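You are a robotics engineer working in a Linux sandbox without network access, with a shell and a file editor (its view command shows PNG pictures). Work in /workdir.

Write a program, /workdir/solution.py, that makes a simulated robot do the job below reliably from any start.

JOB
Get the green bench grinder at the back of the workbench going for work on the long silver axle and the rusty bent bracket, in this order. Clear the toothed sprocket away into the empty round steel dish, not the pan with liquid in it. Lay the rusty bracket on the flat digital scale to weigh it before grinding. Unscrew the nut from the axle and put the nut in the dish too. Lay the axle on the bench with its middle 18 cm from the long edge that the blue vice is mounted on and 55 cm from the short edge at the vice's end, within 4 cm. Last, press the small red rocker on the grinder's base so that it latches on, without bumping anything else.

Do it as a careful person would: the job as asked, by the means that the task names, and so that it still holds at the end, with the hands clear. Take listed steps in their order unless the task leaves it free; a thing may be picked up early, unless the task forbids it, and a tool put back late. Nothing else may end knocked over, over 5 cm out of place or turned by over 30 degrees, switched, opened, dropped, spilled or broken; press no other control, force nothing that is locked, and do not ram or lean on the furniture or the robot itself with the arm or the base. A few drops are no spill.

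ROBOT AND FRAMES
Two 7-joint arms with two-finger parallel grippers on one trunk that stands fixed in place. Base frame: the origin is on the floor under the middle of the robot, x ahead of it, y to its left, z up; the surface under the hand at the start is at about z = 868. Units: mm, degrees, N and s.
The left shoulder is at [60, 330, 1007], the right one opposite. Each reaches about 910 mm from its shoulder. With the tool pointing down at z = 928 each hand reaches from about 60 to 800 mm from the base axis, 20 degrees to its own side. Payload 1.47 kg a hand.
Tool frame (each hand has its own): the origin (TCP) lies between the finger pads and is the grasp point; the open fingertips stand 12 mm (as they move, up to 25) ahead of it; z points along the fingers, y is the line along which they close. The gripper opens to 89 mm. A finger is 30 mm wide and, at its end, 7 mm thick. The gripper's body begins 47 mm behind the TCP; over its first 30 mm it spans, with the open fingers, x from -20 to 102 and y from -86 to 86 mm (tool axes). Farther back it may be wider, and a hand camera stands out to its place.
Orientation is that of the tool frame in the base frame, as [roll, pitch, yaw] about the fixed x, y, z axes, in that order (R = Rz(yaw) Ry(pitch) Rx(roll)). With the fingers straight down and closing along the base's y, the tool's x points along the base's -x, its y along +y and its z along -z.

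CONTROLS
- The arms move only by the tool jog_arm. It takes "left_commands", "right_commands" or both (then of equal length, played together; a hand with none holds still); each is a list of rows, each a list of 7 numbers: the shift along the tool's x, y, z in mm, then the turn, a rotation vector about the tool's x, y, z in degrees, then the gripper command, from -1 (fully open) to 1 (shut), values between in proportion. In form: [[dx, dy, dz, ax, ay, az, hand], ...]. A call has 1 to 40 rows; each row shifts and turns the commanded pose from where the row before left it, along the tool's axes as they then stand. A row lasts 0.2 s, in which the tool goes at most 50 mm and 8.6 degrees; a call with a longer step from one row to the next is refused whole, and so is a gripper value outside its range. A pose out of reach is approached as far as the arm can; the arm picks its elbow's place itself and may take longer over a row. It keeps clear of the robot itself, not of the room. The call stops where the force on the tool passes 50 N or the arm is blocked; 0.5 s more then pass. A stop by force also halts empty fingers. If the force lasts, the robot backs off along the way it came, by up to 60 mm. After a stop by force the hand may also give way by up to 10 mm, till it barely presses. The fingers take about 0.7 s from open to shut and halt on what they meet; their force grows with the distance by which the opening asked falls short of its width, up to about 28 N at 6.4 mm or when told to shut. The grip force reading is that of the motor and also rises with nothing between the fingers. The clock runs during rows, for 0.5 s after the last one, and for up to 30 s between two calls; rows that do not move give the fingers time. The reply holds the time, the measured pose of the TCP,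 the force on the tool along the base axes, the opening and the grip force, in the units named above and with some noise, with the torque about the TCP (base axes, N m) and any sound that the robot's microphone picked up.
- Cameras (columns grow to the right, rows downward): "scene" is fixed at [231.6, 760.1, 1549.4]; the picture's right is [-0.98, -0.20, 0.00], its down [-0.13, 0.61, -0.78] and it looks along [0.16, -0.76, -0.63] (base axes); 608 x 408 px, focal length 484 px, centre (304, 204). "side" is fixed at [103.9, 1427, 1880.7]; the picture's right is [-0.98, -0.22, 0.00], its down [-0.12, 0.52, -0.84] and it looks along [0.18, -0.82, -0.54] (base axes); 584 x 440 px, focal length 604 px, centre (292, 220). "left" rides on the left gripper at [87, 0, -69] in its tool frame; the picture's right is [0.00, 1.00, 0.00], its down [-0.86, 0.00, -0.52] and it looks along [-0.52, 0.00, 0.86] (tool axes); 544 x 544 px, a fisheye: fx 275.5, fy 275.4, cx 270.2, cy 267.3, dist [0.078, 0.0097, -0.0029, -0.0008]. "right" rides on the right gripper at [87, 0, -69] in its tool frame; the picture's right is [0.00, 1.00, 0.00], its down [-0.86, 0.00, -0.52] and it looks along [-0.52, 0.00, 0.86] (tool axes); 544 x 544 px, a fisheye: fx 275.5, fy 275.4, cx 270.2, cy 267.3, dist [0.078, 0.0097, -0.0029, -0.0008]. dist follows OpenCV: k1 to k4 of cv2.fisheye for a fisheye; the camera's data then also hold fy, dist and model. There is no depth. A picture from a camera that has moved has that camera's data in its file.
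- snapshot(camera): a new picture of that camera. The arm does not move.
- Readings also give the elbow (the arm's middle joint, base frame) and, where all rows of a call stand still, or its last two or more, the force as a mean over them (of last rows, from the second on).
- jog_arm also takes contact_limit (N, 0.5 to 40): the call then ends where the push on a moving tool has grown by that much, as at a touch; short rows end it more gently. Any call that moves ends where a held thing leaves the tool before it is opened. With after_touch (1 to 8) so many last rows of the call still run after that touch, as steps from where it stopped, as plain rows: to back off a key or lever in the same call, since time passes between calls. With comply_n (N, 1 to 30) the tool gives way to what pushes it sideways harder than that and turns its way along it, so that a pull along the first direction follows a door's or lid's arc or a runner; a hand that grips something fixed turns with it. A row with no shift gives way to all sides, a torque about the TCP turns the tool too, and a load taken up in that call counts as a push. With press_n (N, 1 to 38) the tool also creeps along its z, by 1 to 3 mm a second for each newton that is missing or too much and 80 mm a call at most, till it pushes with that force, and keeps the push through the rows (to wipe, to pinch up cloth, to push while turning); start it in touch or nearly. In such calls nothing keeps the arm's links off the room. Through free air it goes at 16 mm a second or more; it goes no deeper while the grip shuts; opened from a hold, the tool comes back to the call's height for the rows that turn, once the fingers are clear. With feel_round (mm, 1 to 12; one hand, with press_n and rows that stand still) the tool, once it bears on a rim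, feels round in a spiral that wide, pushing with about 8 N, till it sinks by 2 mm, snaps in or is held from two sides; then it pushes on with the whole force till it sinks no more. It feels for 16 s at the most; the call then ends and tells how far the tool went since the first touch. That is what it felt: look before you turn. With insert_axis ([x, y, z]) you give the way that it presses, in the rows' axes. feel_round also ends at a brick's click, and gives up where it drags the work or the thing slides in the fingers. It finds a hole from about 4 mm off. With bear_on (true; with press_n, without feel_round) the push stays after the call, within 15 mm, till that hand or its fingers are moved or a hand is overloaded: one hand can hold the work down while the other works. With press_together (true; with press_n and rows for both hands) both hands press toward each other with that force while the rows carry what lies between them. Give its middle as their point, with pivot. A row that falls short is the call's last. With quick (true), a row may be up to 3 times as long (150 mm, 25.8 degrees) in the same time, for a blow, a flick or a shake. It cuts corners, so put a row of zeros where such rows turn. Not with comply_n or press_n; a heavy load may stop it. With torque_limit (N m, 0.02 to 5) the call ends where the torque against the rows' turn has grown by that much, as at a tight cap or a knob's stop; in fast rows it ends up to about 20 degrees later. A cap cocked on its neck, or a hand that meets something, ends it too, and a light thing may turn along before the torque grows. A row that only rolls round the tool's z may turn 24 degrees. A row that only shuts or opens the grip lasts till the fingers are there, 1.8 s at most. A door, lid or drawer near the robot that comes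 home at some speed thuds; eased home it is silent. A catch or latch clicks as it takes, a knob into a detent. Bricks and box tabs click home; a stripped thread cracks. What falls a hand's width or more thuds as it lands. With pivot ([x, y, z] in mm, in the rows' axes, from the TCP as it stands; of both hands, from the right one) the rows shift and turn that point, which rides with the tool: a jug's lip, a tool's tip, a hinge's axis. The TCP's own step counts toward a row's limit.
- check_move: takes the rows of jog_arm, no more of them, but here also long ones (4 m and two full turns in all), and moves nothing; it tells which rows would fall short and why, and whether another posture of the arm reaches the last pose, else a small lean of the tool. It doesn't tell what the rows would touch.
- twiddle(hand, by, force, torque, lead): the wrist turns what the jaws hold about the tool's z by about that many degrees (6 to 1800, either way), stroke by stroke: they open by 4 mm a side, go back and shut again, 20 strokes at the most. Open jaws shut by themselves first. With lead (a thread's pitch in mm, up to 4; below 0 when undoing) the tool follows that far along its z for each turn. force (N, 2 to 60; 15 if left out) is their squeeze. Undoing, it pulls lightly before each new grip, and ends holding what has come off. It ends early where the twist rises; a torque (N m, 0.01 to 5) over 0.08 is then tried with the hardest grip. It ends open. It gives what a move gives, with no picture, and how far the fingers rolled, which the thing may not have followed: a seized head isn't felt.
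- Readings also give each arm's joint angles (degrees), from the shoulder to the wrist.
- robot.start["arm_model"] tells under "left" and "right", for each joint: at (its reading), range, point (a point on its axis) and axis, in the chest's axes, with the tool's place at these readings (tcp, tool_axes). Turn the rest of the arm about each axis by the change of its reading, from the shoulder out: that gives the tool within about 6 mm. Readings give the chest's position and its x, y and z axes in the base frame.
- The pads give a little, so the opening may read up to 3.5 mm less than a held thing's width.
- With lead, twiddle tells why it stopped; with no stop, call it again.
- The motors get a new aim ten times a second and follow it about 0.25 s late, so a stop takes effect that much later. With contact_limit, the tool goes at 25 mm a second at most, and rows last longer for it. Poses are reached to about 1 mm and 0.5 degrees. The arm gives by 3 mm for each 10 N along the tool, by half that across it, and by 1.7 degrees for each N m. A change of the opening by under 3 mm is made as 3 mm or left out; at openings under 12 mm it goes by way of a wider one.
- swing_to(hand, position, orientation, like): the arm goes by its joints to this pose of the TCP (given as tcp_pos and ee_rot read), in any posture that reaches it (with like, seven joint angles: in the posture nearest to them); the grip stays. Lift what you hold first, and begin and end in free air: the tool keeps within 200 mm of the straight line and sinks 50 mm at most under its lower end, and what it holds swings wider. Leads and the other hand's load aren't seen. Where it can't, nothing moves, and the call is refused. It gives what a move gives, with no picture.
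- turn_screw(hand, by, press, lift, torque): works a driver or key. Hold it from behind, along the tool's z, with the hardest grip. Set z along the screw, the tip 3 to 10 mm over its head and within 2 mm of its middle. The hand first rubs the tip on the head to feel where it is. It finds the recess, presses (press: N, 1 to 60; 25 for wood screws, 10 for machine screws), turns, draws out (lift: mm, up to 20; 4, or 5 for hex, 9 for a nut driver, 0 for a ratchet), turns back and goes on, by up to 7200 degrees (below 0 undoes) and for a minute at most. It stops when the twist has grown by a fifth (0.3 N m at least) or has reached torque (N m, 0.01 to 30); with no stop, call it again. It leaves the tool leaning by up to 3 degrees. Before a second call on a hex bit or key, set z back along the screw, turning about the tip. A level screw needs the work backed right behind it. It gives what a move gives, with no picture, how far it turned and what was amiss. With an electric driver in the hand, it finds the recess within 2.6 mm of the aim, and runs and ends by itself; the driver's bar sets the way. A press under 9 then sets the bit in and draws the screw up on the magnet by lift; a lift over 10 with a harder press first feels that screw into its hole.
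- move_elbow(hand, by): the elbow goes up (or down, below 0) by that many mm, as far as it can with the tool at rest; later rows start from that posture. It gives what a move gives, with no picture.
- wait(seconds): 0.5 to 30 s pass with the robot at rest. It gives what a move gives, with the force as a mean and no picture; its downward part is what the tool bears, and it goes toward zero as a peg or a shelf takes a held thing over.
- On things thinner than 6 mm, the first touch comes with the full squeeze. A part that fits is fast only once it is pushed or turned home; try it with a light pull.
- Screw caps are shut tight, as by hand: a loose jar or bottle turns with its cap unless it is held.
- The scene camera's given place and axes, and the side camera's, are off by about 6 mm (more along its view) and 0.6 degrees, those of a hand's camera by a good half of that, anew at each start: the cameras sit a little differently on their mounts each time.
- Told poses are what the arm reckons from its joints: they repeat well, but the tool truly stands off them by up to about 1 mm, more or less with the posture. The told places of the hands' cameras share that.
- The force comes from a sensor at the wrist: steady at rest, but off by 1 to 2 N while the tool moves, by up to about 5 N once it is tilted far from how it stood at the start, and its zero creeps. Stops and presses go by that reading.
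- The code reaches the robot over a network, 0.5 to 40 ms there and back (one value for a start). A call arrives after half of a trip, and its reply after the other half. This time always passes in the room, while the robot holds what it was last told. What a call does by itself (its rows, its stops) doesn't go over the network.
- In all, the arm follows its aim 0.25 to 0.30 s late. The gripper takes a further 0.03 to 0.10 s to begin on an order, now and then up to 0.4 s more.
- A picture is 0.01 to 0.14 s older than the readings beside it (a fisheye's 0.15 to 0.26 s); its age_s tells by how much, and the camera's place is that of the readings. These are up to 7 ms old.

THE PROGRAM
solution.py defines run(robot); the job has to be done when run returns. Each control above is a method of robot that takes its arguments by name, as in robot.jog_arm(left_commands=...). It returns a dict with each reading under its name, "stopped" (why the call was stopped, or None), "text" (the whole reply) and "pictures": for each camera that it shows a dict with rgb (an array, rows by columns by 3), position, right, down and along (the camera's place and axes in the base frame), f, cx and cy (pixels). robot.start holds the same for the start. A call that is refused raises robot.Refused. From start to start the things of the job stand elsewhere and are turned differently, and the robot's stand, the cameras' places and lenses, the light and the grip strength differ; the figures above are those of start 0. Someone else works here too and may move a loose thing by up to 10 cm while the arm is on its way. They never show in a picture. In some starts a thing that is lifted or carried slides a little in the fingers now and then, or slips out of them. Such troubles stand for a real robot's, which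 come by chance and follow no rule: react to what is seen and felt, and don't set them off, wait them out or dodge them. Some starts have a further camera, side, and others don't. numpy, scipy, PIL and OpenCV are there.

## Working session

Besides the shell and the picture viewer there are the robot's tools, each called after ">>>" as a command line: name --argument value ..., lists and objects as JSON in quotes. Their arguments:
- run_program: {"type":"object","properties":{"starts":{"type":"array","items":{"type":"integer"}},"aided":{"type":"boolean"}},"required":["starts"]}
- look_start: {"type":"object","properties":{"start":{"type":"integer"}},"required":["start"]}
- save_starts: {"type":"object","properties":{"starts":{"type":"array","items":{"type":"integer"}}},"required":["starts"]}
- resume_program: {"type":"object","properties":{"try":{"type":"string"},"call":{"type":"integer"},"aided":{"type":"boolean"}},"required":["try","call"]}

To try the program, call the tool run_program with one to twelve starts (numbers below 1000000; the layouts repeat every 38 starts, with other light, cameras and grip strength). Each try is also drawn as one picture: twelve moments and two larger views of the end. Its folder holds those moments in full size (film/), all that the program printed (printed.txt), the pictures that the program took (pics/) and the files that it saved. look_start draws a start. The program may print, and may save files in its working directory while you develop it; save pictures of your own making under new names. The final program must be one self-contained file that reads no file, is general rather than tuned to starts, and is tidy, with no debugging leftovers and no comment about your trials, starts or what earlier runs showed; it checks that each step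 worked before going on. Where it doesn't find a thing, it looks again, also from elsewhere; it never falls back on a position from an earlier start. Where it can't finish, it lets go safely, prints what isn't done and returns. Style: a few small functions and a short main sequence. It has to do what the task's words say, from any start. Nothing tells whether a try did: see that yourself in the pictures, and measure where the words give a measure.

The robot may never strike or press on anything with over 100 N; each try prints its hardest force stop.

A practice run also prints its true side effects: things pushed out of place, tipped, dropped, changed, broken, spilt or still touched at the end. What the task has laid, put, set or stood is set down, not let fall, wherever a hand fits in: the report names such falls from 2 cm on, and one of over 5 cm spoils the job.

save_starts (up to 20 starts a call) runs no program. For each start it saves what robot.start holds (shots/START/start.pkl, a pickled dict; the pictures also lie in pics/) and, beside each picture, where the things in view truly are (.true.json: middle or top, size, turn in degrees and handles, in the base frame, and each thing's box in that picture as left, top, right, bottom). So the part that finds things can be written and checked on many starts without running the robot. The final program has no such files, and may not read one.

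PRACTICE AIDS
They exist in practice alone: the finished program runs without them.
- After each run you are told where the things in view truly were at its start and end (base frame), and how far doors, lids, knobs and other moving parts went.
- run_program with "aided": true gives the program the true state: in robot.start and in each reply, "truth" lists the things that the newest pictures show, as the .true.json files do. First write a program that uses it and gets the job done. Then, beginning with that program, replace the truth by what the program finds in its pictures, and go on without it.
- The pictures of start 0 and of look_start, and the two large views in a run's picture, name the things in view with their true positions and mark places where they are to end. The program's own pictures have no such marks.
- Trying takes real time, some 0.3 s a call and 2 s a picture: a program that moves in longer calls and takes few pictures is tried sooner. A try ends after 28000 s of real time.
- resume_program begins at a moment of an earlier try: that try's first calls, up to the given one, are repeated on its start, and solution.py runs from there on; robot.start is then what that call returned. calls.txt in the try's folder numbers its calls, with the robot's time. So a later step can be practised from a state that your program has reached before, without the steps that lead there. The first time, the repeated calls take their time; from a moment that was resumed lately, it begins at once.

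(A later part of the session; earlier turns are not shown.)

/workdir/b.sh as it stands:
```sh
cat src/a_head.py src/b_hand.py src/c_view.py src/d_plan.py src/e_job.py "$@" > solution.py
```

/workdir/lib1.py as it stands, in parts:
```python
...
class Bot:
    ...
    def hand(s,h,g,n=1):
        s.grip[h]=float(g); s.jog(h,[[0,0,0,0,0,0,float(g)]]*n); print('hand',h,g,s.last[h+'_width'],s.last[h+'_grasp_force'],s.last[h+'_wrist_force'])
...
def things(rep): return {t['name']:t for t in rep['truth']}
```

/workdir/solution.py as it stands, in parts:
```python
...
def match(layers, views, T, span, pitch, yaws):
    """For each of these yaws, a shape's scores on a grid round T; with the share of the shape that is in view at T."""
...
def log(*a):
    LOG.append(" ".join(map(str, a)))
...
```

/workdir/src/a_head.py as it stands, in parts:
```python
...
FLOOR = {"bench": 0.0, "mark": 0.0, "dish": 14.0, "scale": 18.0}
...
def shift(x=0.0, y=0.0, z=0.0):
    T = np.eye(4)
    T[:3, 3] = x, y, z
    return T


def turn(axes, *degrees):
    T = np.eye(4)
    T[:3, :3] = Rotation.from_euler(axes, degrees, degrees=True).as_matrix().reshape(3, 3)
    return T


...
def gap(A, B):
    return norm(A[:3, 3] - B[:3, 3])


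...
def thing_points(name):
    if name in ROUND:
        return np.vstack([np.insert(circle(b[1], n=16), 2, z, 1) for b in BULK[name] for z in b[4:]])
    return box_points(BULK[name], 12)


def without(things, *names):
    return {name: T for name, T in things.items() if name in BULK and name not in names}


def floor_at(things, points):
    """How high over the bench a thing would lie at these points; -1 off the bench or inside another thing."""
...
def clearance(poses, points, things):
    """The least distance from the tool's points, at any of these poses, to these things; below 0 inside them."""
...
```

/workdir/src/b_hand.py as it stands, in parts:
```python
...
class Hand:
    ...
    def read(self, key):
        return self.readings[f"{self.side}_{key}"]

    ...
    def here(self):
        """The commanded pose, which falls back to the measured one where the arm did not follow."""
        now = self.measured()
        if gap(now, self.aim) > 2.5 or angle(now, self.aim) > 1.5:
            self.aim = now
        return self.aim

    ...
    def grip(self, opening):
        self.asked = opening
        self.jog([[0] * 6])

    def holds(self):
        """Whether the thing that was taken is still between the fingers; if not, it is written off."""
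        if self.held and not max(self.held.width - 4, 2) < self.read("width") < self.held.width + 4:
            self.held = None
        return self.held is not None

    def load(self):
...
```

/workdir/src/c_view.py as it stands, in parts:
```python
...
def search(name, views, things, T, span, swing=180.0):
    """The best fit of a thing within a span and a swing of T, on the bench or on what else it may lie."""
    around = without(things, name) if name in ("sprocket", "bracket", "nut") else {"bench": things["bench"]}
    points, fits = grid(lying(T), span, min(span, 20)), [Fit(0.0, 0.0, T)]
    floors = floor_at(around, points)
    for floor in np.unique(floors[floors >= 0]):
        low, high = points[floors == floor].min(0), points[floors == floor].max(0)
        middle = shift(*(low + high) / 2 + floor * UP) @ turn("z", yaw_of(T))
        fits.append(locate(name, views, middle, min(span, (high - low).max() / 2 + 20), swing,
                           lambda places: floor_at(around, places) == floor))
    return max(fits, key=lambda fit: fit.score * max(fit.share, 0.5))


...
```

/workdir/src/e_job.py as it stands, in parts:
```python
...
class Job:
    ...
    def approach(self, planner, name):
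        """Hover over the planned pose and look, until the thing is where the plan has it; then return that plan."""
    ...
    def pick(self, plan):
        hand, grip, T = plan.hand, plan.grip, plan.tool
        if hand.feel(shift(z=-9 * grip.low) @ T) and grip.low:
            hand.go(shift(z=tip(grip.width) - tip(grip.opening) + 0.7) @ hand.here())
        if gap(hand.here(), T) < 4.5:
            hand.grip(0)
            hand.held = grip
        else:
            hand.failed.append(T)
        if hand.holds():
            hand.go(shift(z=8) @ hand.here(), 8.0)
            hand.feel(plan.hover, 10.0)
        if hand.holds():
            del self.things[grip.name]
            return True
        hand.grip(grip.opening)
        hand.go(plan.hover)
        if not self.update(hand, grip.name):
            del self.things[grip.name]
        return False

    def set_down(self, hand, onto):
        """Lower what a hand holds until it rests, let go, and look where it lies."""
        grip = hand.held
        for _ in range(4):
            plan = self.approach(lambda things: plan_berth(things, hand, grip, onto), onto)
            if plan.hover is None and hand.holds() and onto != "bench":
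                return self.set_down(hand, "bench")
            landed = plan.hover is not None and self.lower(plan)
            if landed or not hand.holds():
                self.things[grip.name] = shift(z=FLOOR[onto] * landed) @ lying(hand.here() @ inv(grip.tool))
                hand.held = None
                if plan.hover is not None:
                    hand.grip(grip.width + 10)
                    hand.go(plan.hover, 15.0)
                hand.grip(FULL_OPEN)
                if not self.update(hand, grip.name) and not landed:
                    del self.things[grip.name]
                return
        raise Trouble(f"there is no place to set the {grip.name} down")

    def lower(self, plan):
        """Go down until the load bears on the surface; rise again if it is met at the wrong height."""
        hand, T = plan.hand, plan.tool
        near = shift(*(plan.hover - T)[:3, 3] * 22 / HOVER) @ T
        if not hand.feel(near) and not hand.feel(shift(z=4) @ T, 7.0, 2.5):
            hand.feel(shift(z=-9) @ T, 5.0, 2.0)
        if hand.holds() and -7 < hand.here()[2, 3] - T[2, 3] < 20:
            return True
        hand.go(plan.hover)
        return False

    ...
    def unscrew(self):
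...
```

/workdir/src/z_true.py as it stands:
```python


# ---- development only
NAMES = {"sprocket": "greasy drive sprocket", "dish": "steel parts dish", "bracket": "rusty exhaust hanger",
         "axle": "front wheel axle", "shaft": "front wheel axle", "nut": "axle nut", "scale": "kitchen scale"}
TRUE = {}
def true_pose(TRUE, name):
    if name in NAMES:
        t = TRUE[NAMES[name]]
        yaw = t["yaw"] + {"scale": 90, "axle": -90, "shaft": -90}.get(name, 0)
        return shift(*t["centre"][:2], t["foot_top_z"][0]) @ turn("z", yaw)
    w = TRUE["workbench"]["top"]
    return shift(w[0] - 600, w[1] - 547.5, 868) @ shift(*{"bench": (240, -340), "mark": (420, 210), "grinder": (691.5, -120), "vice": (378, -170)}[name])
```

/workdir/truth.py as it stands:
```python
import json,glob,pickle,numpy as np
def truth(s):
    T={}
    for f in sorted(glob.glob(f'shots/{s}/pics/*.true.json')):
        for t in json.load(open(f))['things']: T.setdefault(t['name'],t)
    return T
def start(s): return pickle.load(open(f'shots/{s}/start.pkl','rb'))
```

```bash
cd /workdir && cat > moved.py <<'EOF'
import sys,glob,re,numpy as np
from truth import truth
import solution as S
N={"sprocket": "greasy drive sprocket", "dish": "steel parts dish", "bracket": "rusty exhaust hanger","axle": "front wheel axle"}
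for f in sorted(glob.glob('runs/'+sys.argv[1]+'/log.txt')):
    s=int(f.split('start')[1].split('/')[0]); T=truth(s%38); last={}; first={}; out=[]; picks=0; rs=[]
    for l in open(f):
        m=re.match(r'\s+fit (\w+) ([\d.]+) sh ([\d.]+) \[(.*)\]',l)
        if m and m[1] in N and float(m[2])>1.2 and float(m[3])>.7:
            p=np.array(m[4].split(),float)[:2]; first.setdefault(m[1],p); last[m[1]]=p
        if 'grip/pick' in l and picks<3:
            w=float(l.split(' w ')[1].split()[0]); n='sprocket' if w>60 else 'axle' if 9<w<15 else 'bracket'
            if n not in [o[0] for o in out] and n in last: out.append((n,int(np.linalg.norm(first[n]-T[N[n]]['centre'][:2])),int(np.linalg.norm(last[n]-first[n])))); picks+=1
    print(f[5:-8],*['%s %d %d'%o for o in out],'dish',int(np.linalg.norm(last['dish']-T[N['dish']]['centre'][:2])) if 'dish' in last else '-',sep=' | ')
EOF
python moved.py '01[123]_*'; for r in 011_start46 013_start83 013_start91 012_start84 013_start54; do echo $r; grep "feel/lower" runs/$r/log.txt | grep TOUCH | sed 's/F \[.*//' ; done
```

```text
011_start38 | sprocket 0 0 | bracket 0 2 | axle 0 1 | dish | 1
011_start43 | sprocket 0 0 | bracket 0 34 | axle 0 1 | dish | 0
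011_start46 | sprocket 1 1 | bracket 1 1 | axle 1 0 | dish | 40
011_start67 | sprocket 0 0 | bracket 0 0 | axle 0 1 | dish | 1
012_start105 | sprocket 0 0 | bracket 0 0 | axle 0 1 | dish | 1
012_start41 | sprocket 0 0 | bracket 0 1 | axle 0 0 | dish | 1
012_start42 | sprocket 1 0 | bracket 1 0 | axle 1 1 | dish | 0
012_start44 | sprocket 0 0 | bracket 0 1 | axle 0 0 | dish | 2
012_start47 | sprocket 1 1 | bracket 0 0 | axle 1 2 | dish | 3
012_start52 | sprocket 1 0 | bracket 0 0 | axle 0 1 | dish | 1
012_start53 | sprocket 1 1 | bracket 1 2 | dish | 2
012_start84 | sprocket 0 1 | bracket 0 0 | axle 0 0 | dish | 34
013_start54 | sprocket 0 1 | bracket 0 1 | axle 1 2 | dish | 3
013_start55 | sprocket 1 0 | bracket 1 2 | axle 3 1 | dish | 3
013_start56 | sprocket 0 0 | bracket 0 1 | axle 1 1 | dish | 1
013_start57 | sprocket 1 0 | bracket 0 0 | axle 2 3 | dish | 0
013_start83 | sprocket 1 0 | bracket 0 0 | axle 3 2 | dish | 2
013_start87 | sprocket 1 1 | bracket 1 2 | axle 4 4 | dish | 1
013_start88 | sprocket 0 0 | bracket 0 0 | axle 3 2 | dish | 1
013_start89 | sprocket 0 1 | bracket 1 2 | axle 2 2 | dish | 2
013_start90 | sprocket 1 0 | bracket 0 0 | axle 2 1 | dish | 1
013_start91 | sprocket 1 0 | bracket 1 1 | axle 3 1 | dish | 1
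011_start46
 221.7 r feel/lower/set_down [586.3, -119.5, 899.6] w 74.2 
 279.0 l feel/lower/set_down [610.6, 228.2, 918.4] w 4.7 
 607.2 r feel/lower/set_down [638.6, -110.9, 912.9] w 18.4 
 638.2 l feel/lower/set_down [422.1, 208.7, 893.3] w 11.9 
013_start83
 193.9 r feel/lower/set_down [632.5, 198.0, 923.1] w 32.1 
 576.9 r feel/lower/set_down [387.5, -21.1, 912.6] w 18.8 
 606.0 l feel/lower/set_down [423.4, 209.7, 893.2] w 11.6 
013_start91
 185.4 l feel/lower/set_down [539.7, -40.6, 899.7] w 73.9 
 249.7 r feel/lower/set_down [632.4, 198.6, 922.0] w 32.0 
 618.8 r feel/lower/set_down [498.4, -8.8, 906.9] w 18.8 
 651.1 l feel/lower/set_down [421.1, 207.7, 894.6] w 10.9 
012_start84
 160.1 l feel/lower/set_down [609.0, 226.5, 920.5] w 4.8 
 470.9 r feel/lower/set_down [604.8, -150.1, 907.0] w 18.5 
 500.6 l feel/lower/set_down [421.0, 208.4, 893.4] w 11.6 
013_start54
 107.4 l feel/lower/set_down [390.8, 39.7, 900.0] w 73.6 
 155.7 l feel/lower/set_down [608.5, 162.5, 921.1] w 4.8 
 506.3 r feel/lower/set_down [362.9, 82.9, 907.3] w 18.4 
 538.1 l feel/lower/set_down [421.6, 260.3, 892.9] w 11.2 
```

```bash
cd /workdir && cp -r src src_v10 && python - <<'EOF'
def sub(p,a,b):
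    s=open(p).read(); assert s.count(a)==1,(p,a,s.count(a)); open(p,'w').write(s.replace(a,b))
sub('src/b_hand.py','''    def holds(self):
        """Whether the thing that was taken is still between the fingers; if not, it is written off."""
        if self.held and not max(self.held.width - 4, 2) < self.read("width") < self.held.width + 4:
            self.held = None
        return self.held is not None
''','''    def spans(self, width):
        return max(width - 4, 2) < self.read("width") < width + 4

    def holds(self):
        """Whether the thing that was taken is still between the fingers, though it may have slid in them."""
        if self.held and not self.spans(self.held.width):
            self.grip(0)
            self.held = self.held._replace(width=self.read("width")) if self.read("width") > 2 else None
        return self.held is not None
''')
sub('src/e_job.py','''            hand.grip(0)
            hand.held = grip
        else:
            hand.failed.append(T)
        if hand.holds():
''','''            hand.grip(0)
            hand.held = grip if hand.spans(grip.width) else None
        else:
            hand.failed.append(T)
        if hand.held:
''')
sub('src/e_job.py','''        for _ in range(4):
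            plan = self.approach(lambda things: plan_berth''','''        for slack in (20, 20, 45, 45):
            plan = self.approach(lambda things: plan_berth''')
sub('src/e_job.py','self.lower(plan)\n','self.lower(plan, slack)\n')
sub('src/e_job.py','def lower(self, plan):','def lower(self, plan, slack):')
sub('src/e_job.py','- T[2, 3] < 20:','- T[2, 3] < slack:')
sub('src/c_view.py','''    floors = floor_at(around, points)
    for floor in np.unique(floors[floors >= 0]):
''','''    floors = floor_at(around, points)
    highest = FLOOR["dish" if name == "nut" else "scale"]  # The scale's button looks like a nut.
    for floor in np.unique(floors[(floors >= 0) & (floors <= highest)]):
''')
EOF
sh b.sh src/z_true.py && python plan_test.py 2>&1 | cut -c1-220
```

```text
0 | spr l o89 w72 l0 s8 b4 l0 | bra l o34 w4 l0 s6 b10 l0 | axl l o45 w12 l0 s7 b9 l0 | nut r b-1 l0 | press 3.1r | 6.8s
1 | spr l o89 w72 l0 s8 b-4 l16 | bra r o34 w4 l32 s3 b10 l32 | axl l o45 w12 l0 s7 b9 l0 | nut r b-10 l0 | press 1.8r | 7.0s
2 | spr l o89 w72 l0 s7 b4 l0 | bra r o50 w30 l22 s-4 b10 l22 | axl l o45 w12 l0 s7 b9 l0 | nut r b-0 l0 | press 2.1r | 5.8s
3 | spr l o89 w72 l0 s7 b4 l0 | bra l o34 w4 l12 s4 b10 l12 | axl l o45 w12 l0 s7 b9 l0 | nut r b-0 l0 | press 2.1r | 6.1s
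4 | spr r o89 w72 l0 s8 b4 l0 | bra l o34 w4 l0 s6 b10 l0 | axl l o45 w12 l0 s7 b9 l0 | nut r b0 l0 | press 3.1r | 6.8s
5 | spr l o89 w72 l0 s8 b4 l0 | slide right 6 [-40.   0.   0.] [ 0.5  0.2 -0.8] [-0.1  1.   0.2] | bra r o34 w4 l42 s2 b10 l42 | axl l o45 w12 l0 s7 b9 l0 | nut r b-0 l0 | press 3.1r | 10.0s
6 | spr l o89 w72 l0 s9 b4 l0 | bra l o34 w4 l22 s2 b9 l22 | axl l o45 w12 l0 s7 b9 l0 | nut r b-0 l0 | press 2.7r | 7.2s
7 | spr l o89 w72 l0 s8 b4 l0 | bra r o50 w30 l42 s-7 b10 l42 | axl l o45 w12 l0 s7 b9 l0 | nut r b-1 l0 | press 3.1r | 6.4s
8 | spr r o89 w72 l0 s7 b4 l0 | bra l o34 w4 l0 s6 b10 l0 | axl l o45 w12 l0 s7 b9 l0 | nut r b-1 l0 | press -inf | slide right 5 [-65.   0.   0.] | 24.6s
9 | spr l o89 w72 l0 s8 b4 l0 | bra l o34 w4 l0 s6 b10 l0 | axl l o45 w12 l0 s7 b9 l0 | nut r b-0 l0 | press 2.7r | 7.2s
10 | spr l o89 w72 l0 s8 b4 l0 | bra l o44 w30 l0 s1 b10 l0 | axl l o45 w12 l0 s7 b9 l0 | nut r b-0 l0 | press 2.7r | 7.7s
11 | spr l o89 w72 l0 s8 b4 l0 | bra r o34 w4 l12 s6 b9 l12 | axl l o45 w12 l0 s7 b9 l0 | nut r b-0 l0 | press 3.1r | 7.2s
12 | spr l o89 w72 l0 s8 b4 l0 | bra r o34 w4 l32 s2 b10 l32 | axl l o45 w12 l0 s7 b9 l0 | nut r b-0 l0 | press 2.1r | 4.5s
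13 | spr l o89 w72 l0 s8 b4 l0 | bra l o34 w4 l0 s5 b10 l0 | axl l o45 w12 l0 s7 b9 l0 | nut r b-0 l0 | press 2.7r | 6.3s
14 | spr l o89 w72 l0 s8 b4 l0 | bra r o34 w4 l22 s4 b10 l22 | axl l o45 w12 l0 s7 b9 l0 | nut r b-0 l0 | press 2.3r | 8.1s
15 | spr l o89 w72 l0 s8 b4 l0 | bra r o50 w30 l42 s-13 b10 l42 | axl l o45 w12 l0 s7 b9 l0 | nut r b-0 l0 | press 2.7r | 8.6s
16 | spr l o89 w72 l0 s8 b4 l0 | bra l o34 w4 l0 s5 b10 l0 | axl l o45 w12 l0 s7 b9 l0 | nut r b-0 l0 | press 2.7r | 6.5s
17 | spr l o89 w72 l0 s9 b4 l0 | bra r o34 w4 l32 s3 b10 l32 | axl l o45 w12 l0 s7 b9 l0 | nut r b-0 l0 | press 2.7r | 5.9s
18 | spr l o89 w72 l0 s7 b4 l0 | bra r o34 w4 l32 s2 b10 l32 | axl l o45 w12 l0 s7 b9 l0 | nut r b-0 l0 | press 2.1r | 4.8s
19 | spr l o89 w72 l0 s8 b4 l0 | bra r o34 w4 l32 s-2 b10 l32 | axl l o45 w12 l0 s7 b9 l0 | nut r b-0 l0 | press 2.2r | 4.7s
20 | spr l o89 w72 l0 s8 b4 l0 | bra l o34 w4 l0 s6 b10 l0 | axl l o45 w12 l0 s7 b9 l0 | nut r b-0 l0 | press 3.1r | 7.0s
21 | spr l o89 w72 l0 s9 b4 l0 | bra r o34 w4 l22 s4 b10 l22 | axl l o45 w12 l0 s7 b9 l0 | nut r b-0 l0 | press 2.3r | 6.0s
22 | spr l o89 w72 l0 s8 b4 l0 | bra r o34 w4 l12 s6 b10 l12 | axl l o45 w12 l0 s7 b9 l0 | nut r b-0 l0 | press 2.7r | 7.1s
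23 | spr l o89 w72 l0 s9 b4 l0 | bra l o34 w4 l0 s6 b10 l0 | axl l o45 w12 l0 s7 b9 l0 | nut r b-0 l0 | press 3.1r | 6.1s
24 | spr l o89 w72 l0 s8 b4 l0 | bra r o34 w4 l22 s4 b10 l22 | axl l o45 w12 l0 s7 b9 l0 | nut r b-0 l0 | press 3.1r | 6.9s
25 | spr l o89 w72 l0 s8 b4 l0 | bra r o18 w4 l22 s-6 b9 l22 | axl l o45 w12 l0 s7 b9 l0 | nut r b-0 l0 | press 3.1r | 5.2s
26 | spr l o89 w72 l0 s8 b4 l0 | bra l o34 w4 l0 s7 b10 l0 | axl l o45 w12 l0 s7 b9 l0 | nut r b-0 l0 | press 3.1r | 6.3s
27 | spr l o89 w72 l0 s8 b4 l0 | bra l o34 w4 l0 s6 b10 l0 | axl l o45 w12 l0 s7 b9 l0 | nut r b-0 l0 | press 2.7r | 6.2s
28 | spr l o89 w72 l0 s7 b4 l0 | bra r o34 w4 l32 s2 b10 l32 | axl l o45 w12 l0 s7 b9 l0 | nut r b-0 l0 | press 2.1r | 4.3s
29 | spr l o89 w72 l0 s8 b1 l16 | bra r o34 w4 l32 s2 b10 l32 | axl l o45 w12 l0 s6 b9 l0 | nut r b1 l0 | press 1.8r | 3.6s
30 | spr l o89 w72 l0 s9 b4 l0 | bra r o34 w4 l12 s6 b10 l12 | axl l o45 w12 l0 s7 b9 l0 | nut r b-0 l0 | press 2.7r | 6.7s
31 | spr l o89 w72 l0 s9 b4 l0 | bra r o34 w4 l0 s7 b9 l0 | axl l o45 w12 l0 s7 b9 l0 | nut r b-0 l0 | press 3.2r | 6.8s
32 | spr l o89 w72 l0 s7 b4 l0 | bra l o34 w4 l12 s3 b10 l12 | axl l o45 w12 l0 s7 b9 l0 | nut r b-0 l0 | press 2.1r | 5.3s
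/workdir/plan_test.py:19: RuntimeWarning: invalid value encountered in arccos
  out.append(f"{name[:3]} {h.side[0]}"+(f" o{g.opening:.0f} w{g.width:.0f} l{np.degrees(np.arccos(-g.tool[2,2])):.0f} s{p.score-b.score:.0f}" if p else '')+f" b{b.score:.0f}"+(f" l{np.degrees(np.arccos(-b.tool[2,2])):.0f
33 | spr l o89 w72 l0 s8 b4 lnan | bra l o34 w4 l0 s6 b10 l0 | axl l o45 w12 l0 s7 b9 l0 | nut r b-0 l0 | press 2.3r | 6.9s
34 | spr l o89 w72 l0 s8 b4 l0 | bra l o34 w4 l0 s6 b10 l0 | axl l o45 w12 l0 s7 b9 l0 | nut r b-0 l0 | press 2.3r | 7.5s
35 | spr l o89 w72 l0 s8 b4 l0 | bra r o34 w4 l12 s6 b10 l12 | axl l o45 w12 l0 s7 b9 l0 | nut r b-0 l0 | press 2.7r | 8.0s
36 | spr l o89 w72 l0 s8 b4 l0 | bra r o34 w4 l22 s5 b10 l22 | axl l o45 w12 l0 s7 b9 l0 | nut r b-0 l0 | press 2.5r | 5.6s
37 | spr l o89 w72 l0 s8 b4 l0 | slide right -0 [-40.   0.   0.] [ 0.5  0.3 -0.8] [ 0.1 -1.  -0.3] | bra l o34 w4 l0 s6 b10 l0 | axl l o45 w12 l0 s7 b9 l0 | nut r b-0 l0 | press 3.1r | 16.7s
```

```bash
cd /workdir && for r in runs/01[123]_*/log.txt; do echo -n "${r:5:12} slips $(grep -c 'left the tool' $r) : "; grep "feel/lower" $r | grep TOUCH | sed 's/.*, \([0-9.]*\)\] w \([0-9.]*\) F.*/\1(\2)/' | tr '\n' ' '; grep -B1 -A0 "grip/twist_nut" $r | grep -m1 "fit shaft" | tr '\n' ' '; grep "twist_nut" $r | grep -m1 "come off" | sed 's/.* w \([0-9.]*\) F.*/off w \1/' | tr '\n' ' ';  grep -c "^ *[0-9.]* r twist_nut/unscrew.*roll" $r; done; grep -m3 -n "twist_nut.*roll" runs/013_start83/log.txt | cut -c1-400;  grep -B3 -A3 "come off" runs/013_start83/log.txt | cut -c1-400
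```

```text
011_start38/ slips 0 : 901.1(73.6) 916.8(4.8) 907.8(18.4) 892.8(11.5)      fit shaft 1.62 sh 0.67 [429.9 113.  997. ] -89.8 off w 18.4 4
011_start43/ slips 1 : 924.6(5.1) 906.9(18.7) 896.0(11.3)      fit shaft 1.50 sh 0.72 [432.9 110.5 998. ] -90.2 off w 18.7 4
011_start46/ slips 3 : 899.6(74.2) 918.4(4.7) 912.9(18.4) 893.3(11.9)      fit shaft 1.42 sh 0.68 [433. 110. 999.] -90.2 off w 18.4 5
011_start67/ slips 0 : 903.1(73.7) 928.2(5.3) 907.4(18.7) 895.8(11.2)      fit shaft 1.40 sh 0.69 [630.   10.3 998.5] -90.0 off w 18.7 5
012_start105 slips 0 : 902.9(74.0) 924.2(4.8) 907.2(18.4) 893.2(11.6)      fit shaft 1.41 sh 0.70 [632.8  10.5 999. ] -90.0 off w 18.4 5
012_start41/ slips 1 : 922.1(4.8) 907.6(18.3) 898.3(11.2)      fit shaft 1.56 sh 0.67 [579.1  60.  998. ] -90.0 off w 18.3 4
012_start42/ slips 0 : 900.7(73.6) 917.1(4.7) 907.1(18.7) 893.3(11.2)      fit shaft 1.48 sh 0.67 [431.9 109.3 998.5] -90.0 off w 18.7 4
012_start44/ slips 0 : 899.6(73.7) 920.3(4.9) 907.9(18.4) 892.5(11.6)      fit shaft 1.58 sh 0.67 [432.4 112.  997.6] -89.6 off w 18.4 5
012_start47/ slips 0 : 900.9(74.1) 920.2(4.8) 912.9(18.9) 893.6(10.8)      fit shaft 1.37 sh 0.67 [434.  160.5 998. ] -90.2 off w 18.9 4
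012_start52/ slips 0 : 900.8(74.1) 924.3(4.7) 894.9(11.7) 907.2(18.7) 893.4(11.7)      fit shaft 1.53 sh 0.67 [432.9 161.  998. ] -90.0 off w 18.7 9
012_start53/ slips 0 : 900.4(73.6) 0
012_start84/ slips 1 : 920.5(4.8) 907.0(18.5) 893.4(11.6)      fit shaft 1.52 sh 0.68 [429.2 108.5 999. ] -90.0 off w 18.5 5
013_start54/ slips 0 : 900.0(73.6) 921.1(4.8) 907.3(18.4) 892.9(11.2)      fit shaft 1.48 sh 0.70 [430.3 160.1 998.5] -90.3 off w 18.9 17
013_start55/ slips 0 : 900.0(73.9) 925.9(4.8) 907.2(18.5) 892.9(12.0)      fit shaft 1.50 sh 0.66 [429.8 107.6 998.5] -90.0 off w 18.5 18
013_start56/ slips 0 : 901.3(74.0) 924.5(5.2) 906.7(18.8) 894.0(10.8)      fit shaft 1.54 sh 0.67 [580.6  60.8 998. ] -90.0 off w 18.8 17
013_start57/ slips 0 : 900.7(73.9) 925.5(5.2) 911.0(21.2) 893.1(11.5)      fit shaft 1.55 sh 0.68 [586.   60.4 999. ] -90.0 off w 21.2 19
013_start83/ slips 2 : 923.1(32.1) 912.6(18.8) 893.2(11.6)      fit shaft 1.42 sh 0.70 [434.1 109.6 998.5] -90.3 off w 18.8 18
013_start87/ slips 0 : 900.9(73.4) 920.0(5.1) 912.2(20.7) 893.8(11.6)      fit shaft 1.47 sh 0.70 [ 433.6  109.5 1000.1] -90.0 off w 20.7 18
013_start88/ slips 0 : 900.5(73.6) 924.7(4.8) 907.1(18.4) 897.9(11.2)      fit shaft 1.50 sh 0.67 [580.9  60.1 998.5] -90.3 off w 18.4 17
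013_start89/ slips 0 : 900.5(73.5) 925.6(4.8) 906.9(18.5) 893.4(10.8)      fit shaft 1.46 sh 0.70 [431.3 160.1 998.5] -90.3 off w 18.8 17
013_start90/ slips 0 : 901.0(73.6) 921.8(4.7) 906.9(21.3) 892.9(11.7)      fit shaft 1.52 sh 0.70 [428.  161.6 997.5] -90.0 off w 21.3 19
013_start91/ slips 1 : 899.7(73.9) 922.0(32.0) 906.9(18.8) 894.6(10.9)      fit shaft 1.52 sh 0.70 [428.  108.6 998.5] -90.0 off w 18.8 17
132: 264.1 r twist_nut/unscrew/<module> [431.9, 26.3, 1068.4] w 32.3 F [1.3, 0.6, 0.7] E 1304 J [17, -11, 10, 127, 66, 54, -84] fingers rolled: -160.0 | strokes: 2
135: 281.7 r twist_nut/unscrew/<module> [430.9, 25.4, 1069.7] w 28.8 F [0.9, 0.3, 0.5] E 1303 J [18, -11, 9, 127, 66, 53, -85] fingers rolled: -160.0 | strokes: 2
138: 298.6 r twist_nut/unscrew/<module> [430.7, 27.1, 1068.6] w 32.1 F [1.2, 0.7, 0.7] E 1304 J [19, -11, 9, 127, 66, 53, -84] fingers rolled: -160.0 | strokes: 2
 539.0 r twist_nut/unscrew/<module> [429.7, 16.5, 1073.1] w 31.6 F [1.2, 1.0, 0.5] E 1304 J [22, -12, 4, 128, 65, 55, -84] fingers rolled: -160.0 | strokes: 2
 539.9 r grip/twist_nut/unscrew [429.8, 16.5, 1073.1] w 37.7 F [1.1, 0.9, 0.4] E 1304 J [22, -12, 4, 128, 65, 55, -84]
 545.1 r twist_nut/unscrew/<module> [432.4, 19.5, 1072.8] w 37.7 F [1.1, 0.5, 0.3] E 1304 J [15, -11, 10, 127, 66, 55, 75]
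 553.7 r twist_nut/unscrew/<module> [430.4, 14.0, 1075.7] w 18.8 F [1.0, 0.8, 0.0] E 1303 J [22, -12, 4, 128, 65, 55, -84] fingers rolled: -160.0 | strokes: 2 | stopped: it has come off its thread and is still held
 556.0 r feel/twist_nut/unscrew [430.6, -23.4, 1101.0] w 18.8 F [1.0, 0.7, 0.4] E 1302 J [19, -16, 0, 128, 61, 61, -82]
 561.0 l travel/park/travel [384.3, 381.6, 962.8] w 11.6 F [0.0, 1.1, -1.9] E 1290 J [-7, -27, -1, 143, 0, 63, 81]
 564.8 r travel/travel/hover [387.0, -20.7, 1012.3] w 18.8 F [0.3, 0.0, 0.6] E 1302 J [10, -6, 31, 115, 3, 69, 41]
```

```bash
cd /workdir && cat > mkstress.py <<'EOF'
import sys; from truth import truth
sc=dict(a.split('=') for a in sys.argv[1:])
table={tuple(int(round(c/3)) for c in truth(int(s)%38)['greasy drive sprocket']['centre'][:2]):v for s,v in sc.items()}
open('src/z_stress.py','w').write('''

# ---- development only
TABLE = %r
CASE = []
_survey, _travel, _run2 = Job.survey, Hand.travel, run
def survey(self):
    _survey(self)
    rng = np.random.default_rng(int(self.things["sprocket"][0, 3]))
    for name in [c[5:] for c in CASE if c.startswith("move_")]:
        for k in range(300):
            a = rng.uniform(0, 6.283); d = 100 - k / 5
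            T = shift(d * np.cos(a), d * np.sin(a)) @ self.things[name] @ turn("z", rng.uniform(-25, 25))
            if clearance([T], thing_points(name), without(self.things, name)) > 15 and (inv(self.things["bench"]) @ T)[:2, 3].min() > 70: break
        log("STRESS belief of", name, self.things[name][:2, 3].round(), "->", T[:2, 3].round()); self.things[name] = T
def travel(self, T, things):
    key = self.held and "drop_" + self.held.name
    if key in CASE and gap(self.here(), T) > 60:
        CASE.remove(key)
        P = self.here().copy(); P[:2, 3] += 0.4 * (T - P)[:2, 3]
        _travel(self, P, things)
        log("STRESS drop", key); self.grip(self.read("width") + 16); self.grip(0)
        return False
    return _travel(self, T, things)
Job.survey, Hand.travel = survey, travel
def run(robot):
    c = [t for t in robot.start["truth"] if "sprocket" in t["name"]][0]["centre"]
    CASE.extend(min(TABLE.items(), key=lambda kv: norm(np.multiply(kv[0], 3) - c[:2]))[1].split(",")); print(CASE)
    _run2(robot)
''' % table)
EOF
python mkstress.py 20=move_sprocket,move_bracket,move_axle 21=move_dish,move_scale 22=drop_bracket,drop_nut 24=drop_bracket,drop_axle 25=drop_shaft,move_dish,move_sprocket 26=drop_bracket,drop_nut,move_scale 27=drop_axle,drop_nut,move_bracket 31=drop_bracket,drop_shaft,move_axle && sh b.sh src/z_log.py src/z_stress.py && python -c "import solution; print(solution.TABLE)"
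```

```text
{(134, 55): 'move_sprocket,move_bracket,move_axle', (98, 133): 'move_dish,move_scale', (127, 98): 'drop_bracket,drop_nut', (127, 52): 'drop_bracket,drop_axle', (133, 116): 'drop_shaft,move_dish,move_sprocket', (134, 95): 'drop_bracket,drop_nut,move_scale', (145, 113): 'drop_axle,drop_nut,move_bracket', (105, 103): 'drop_bracket,drop_shaft,move_axle'}
```

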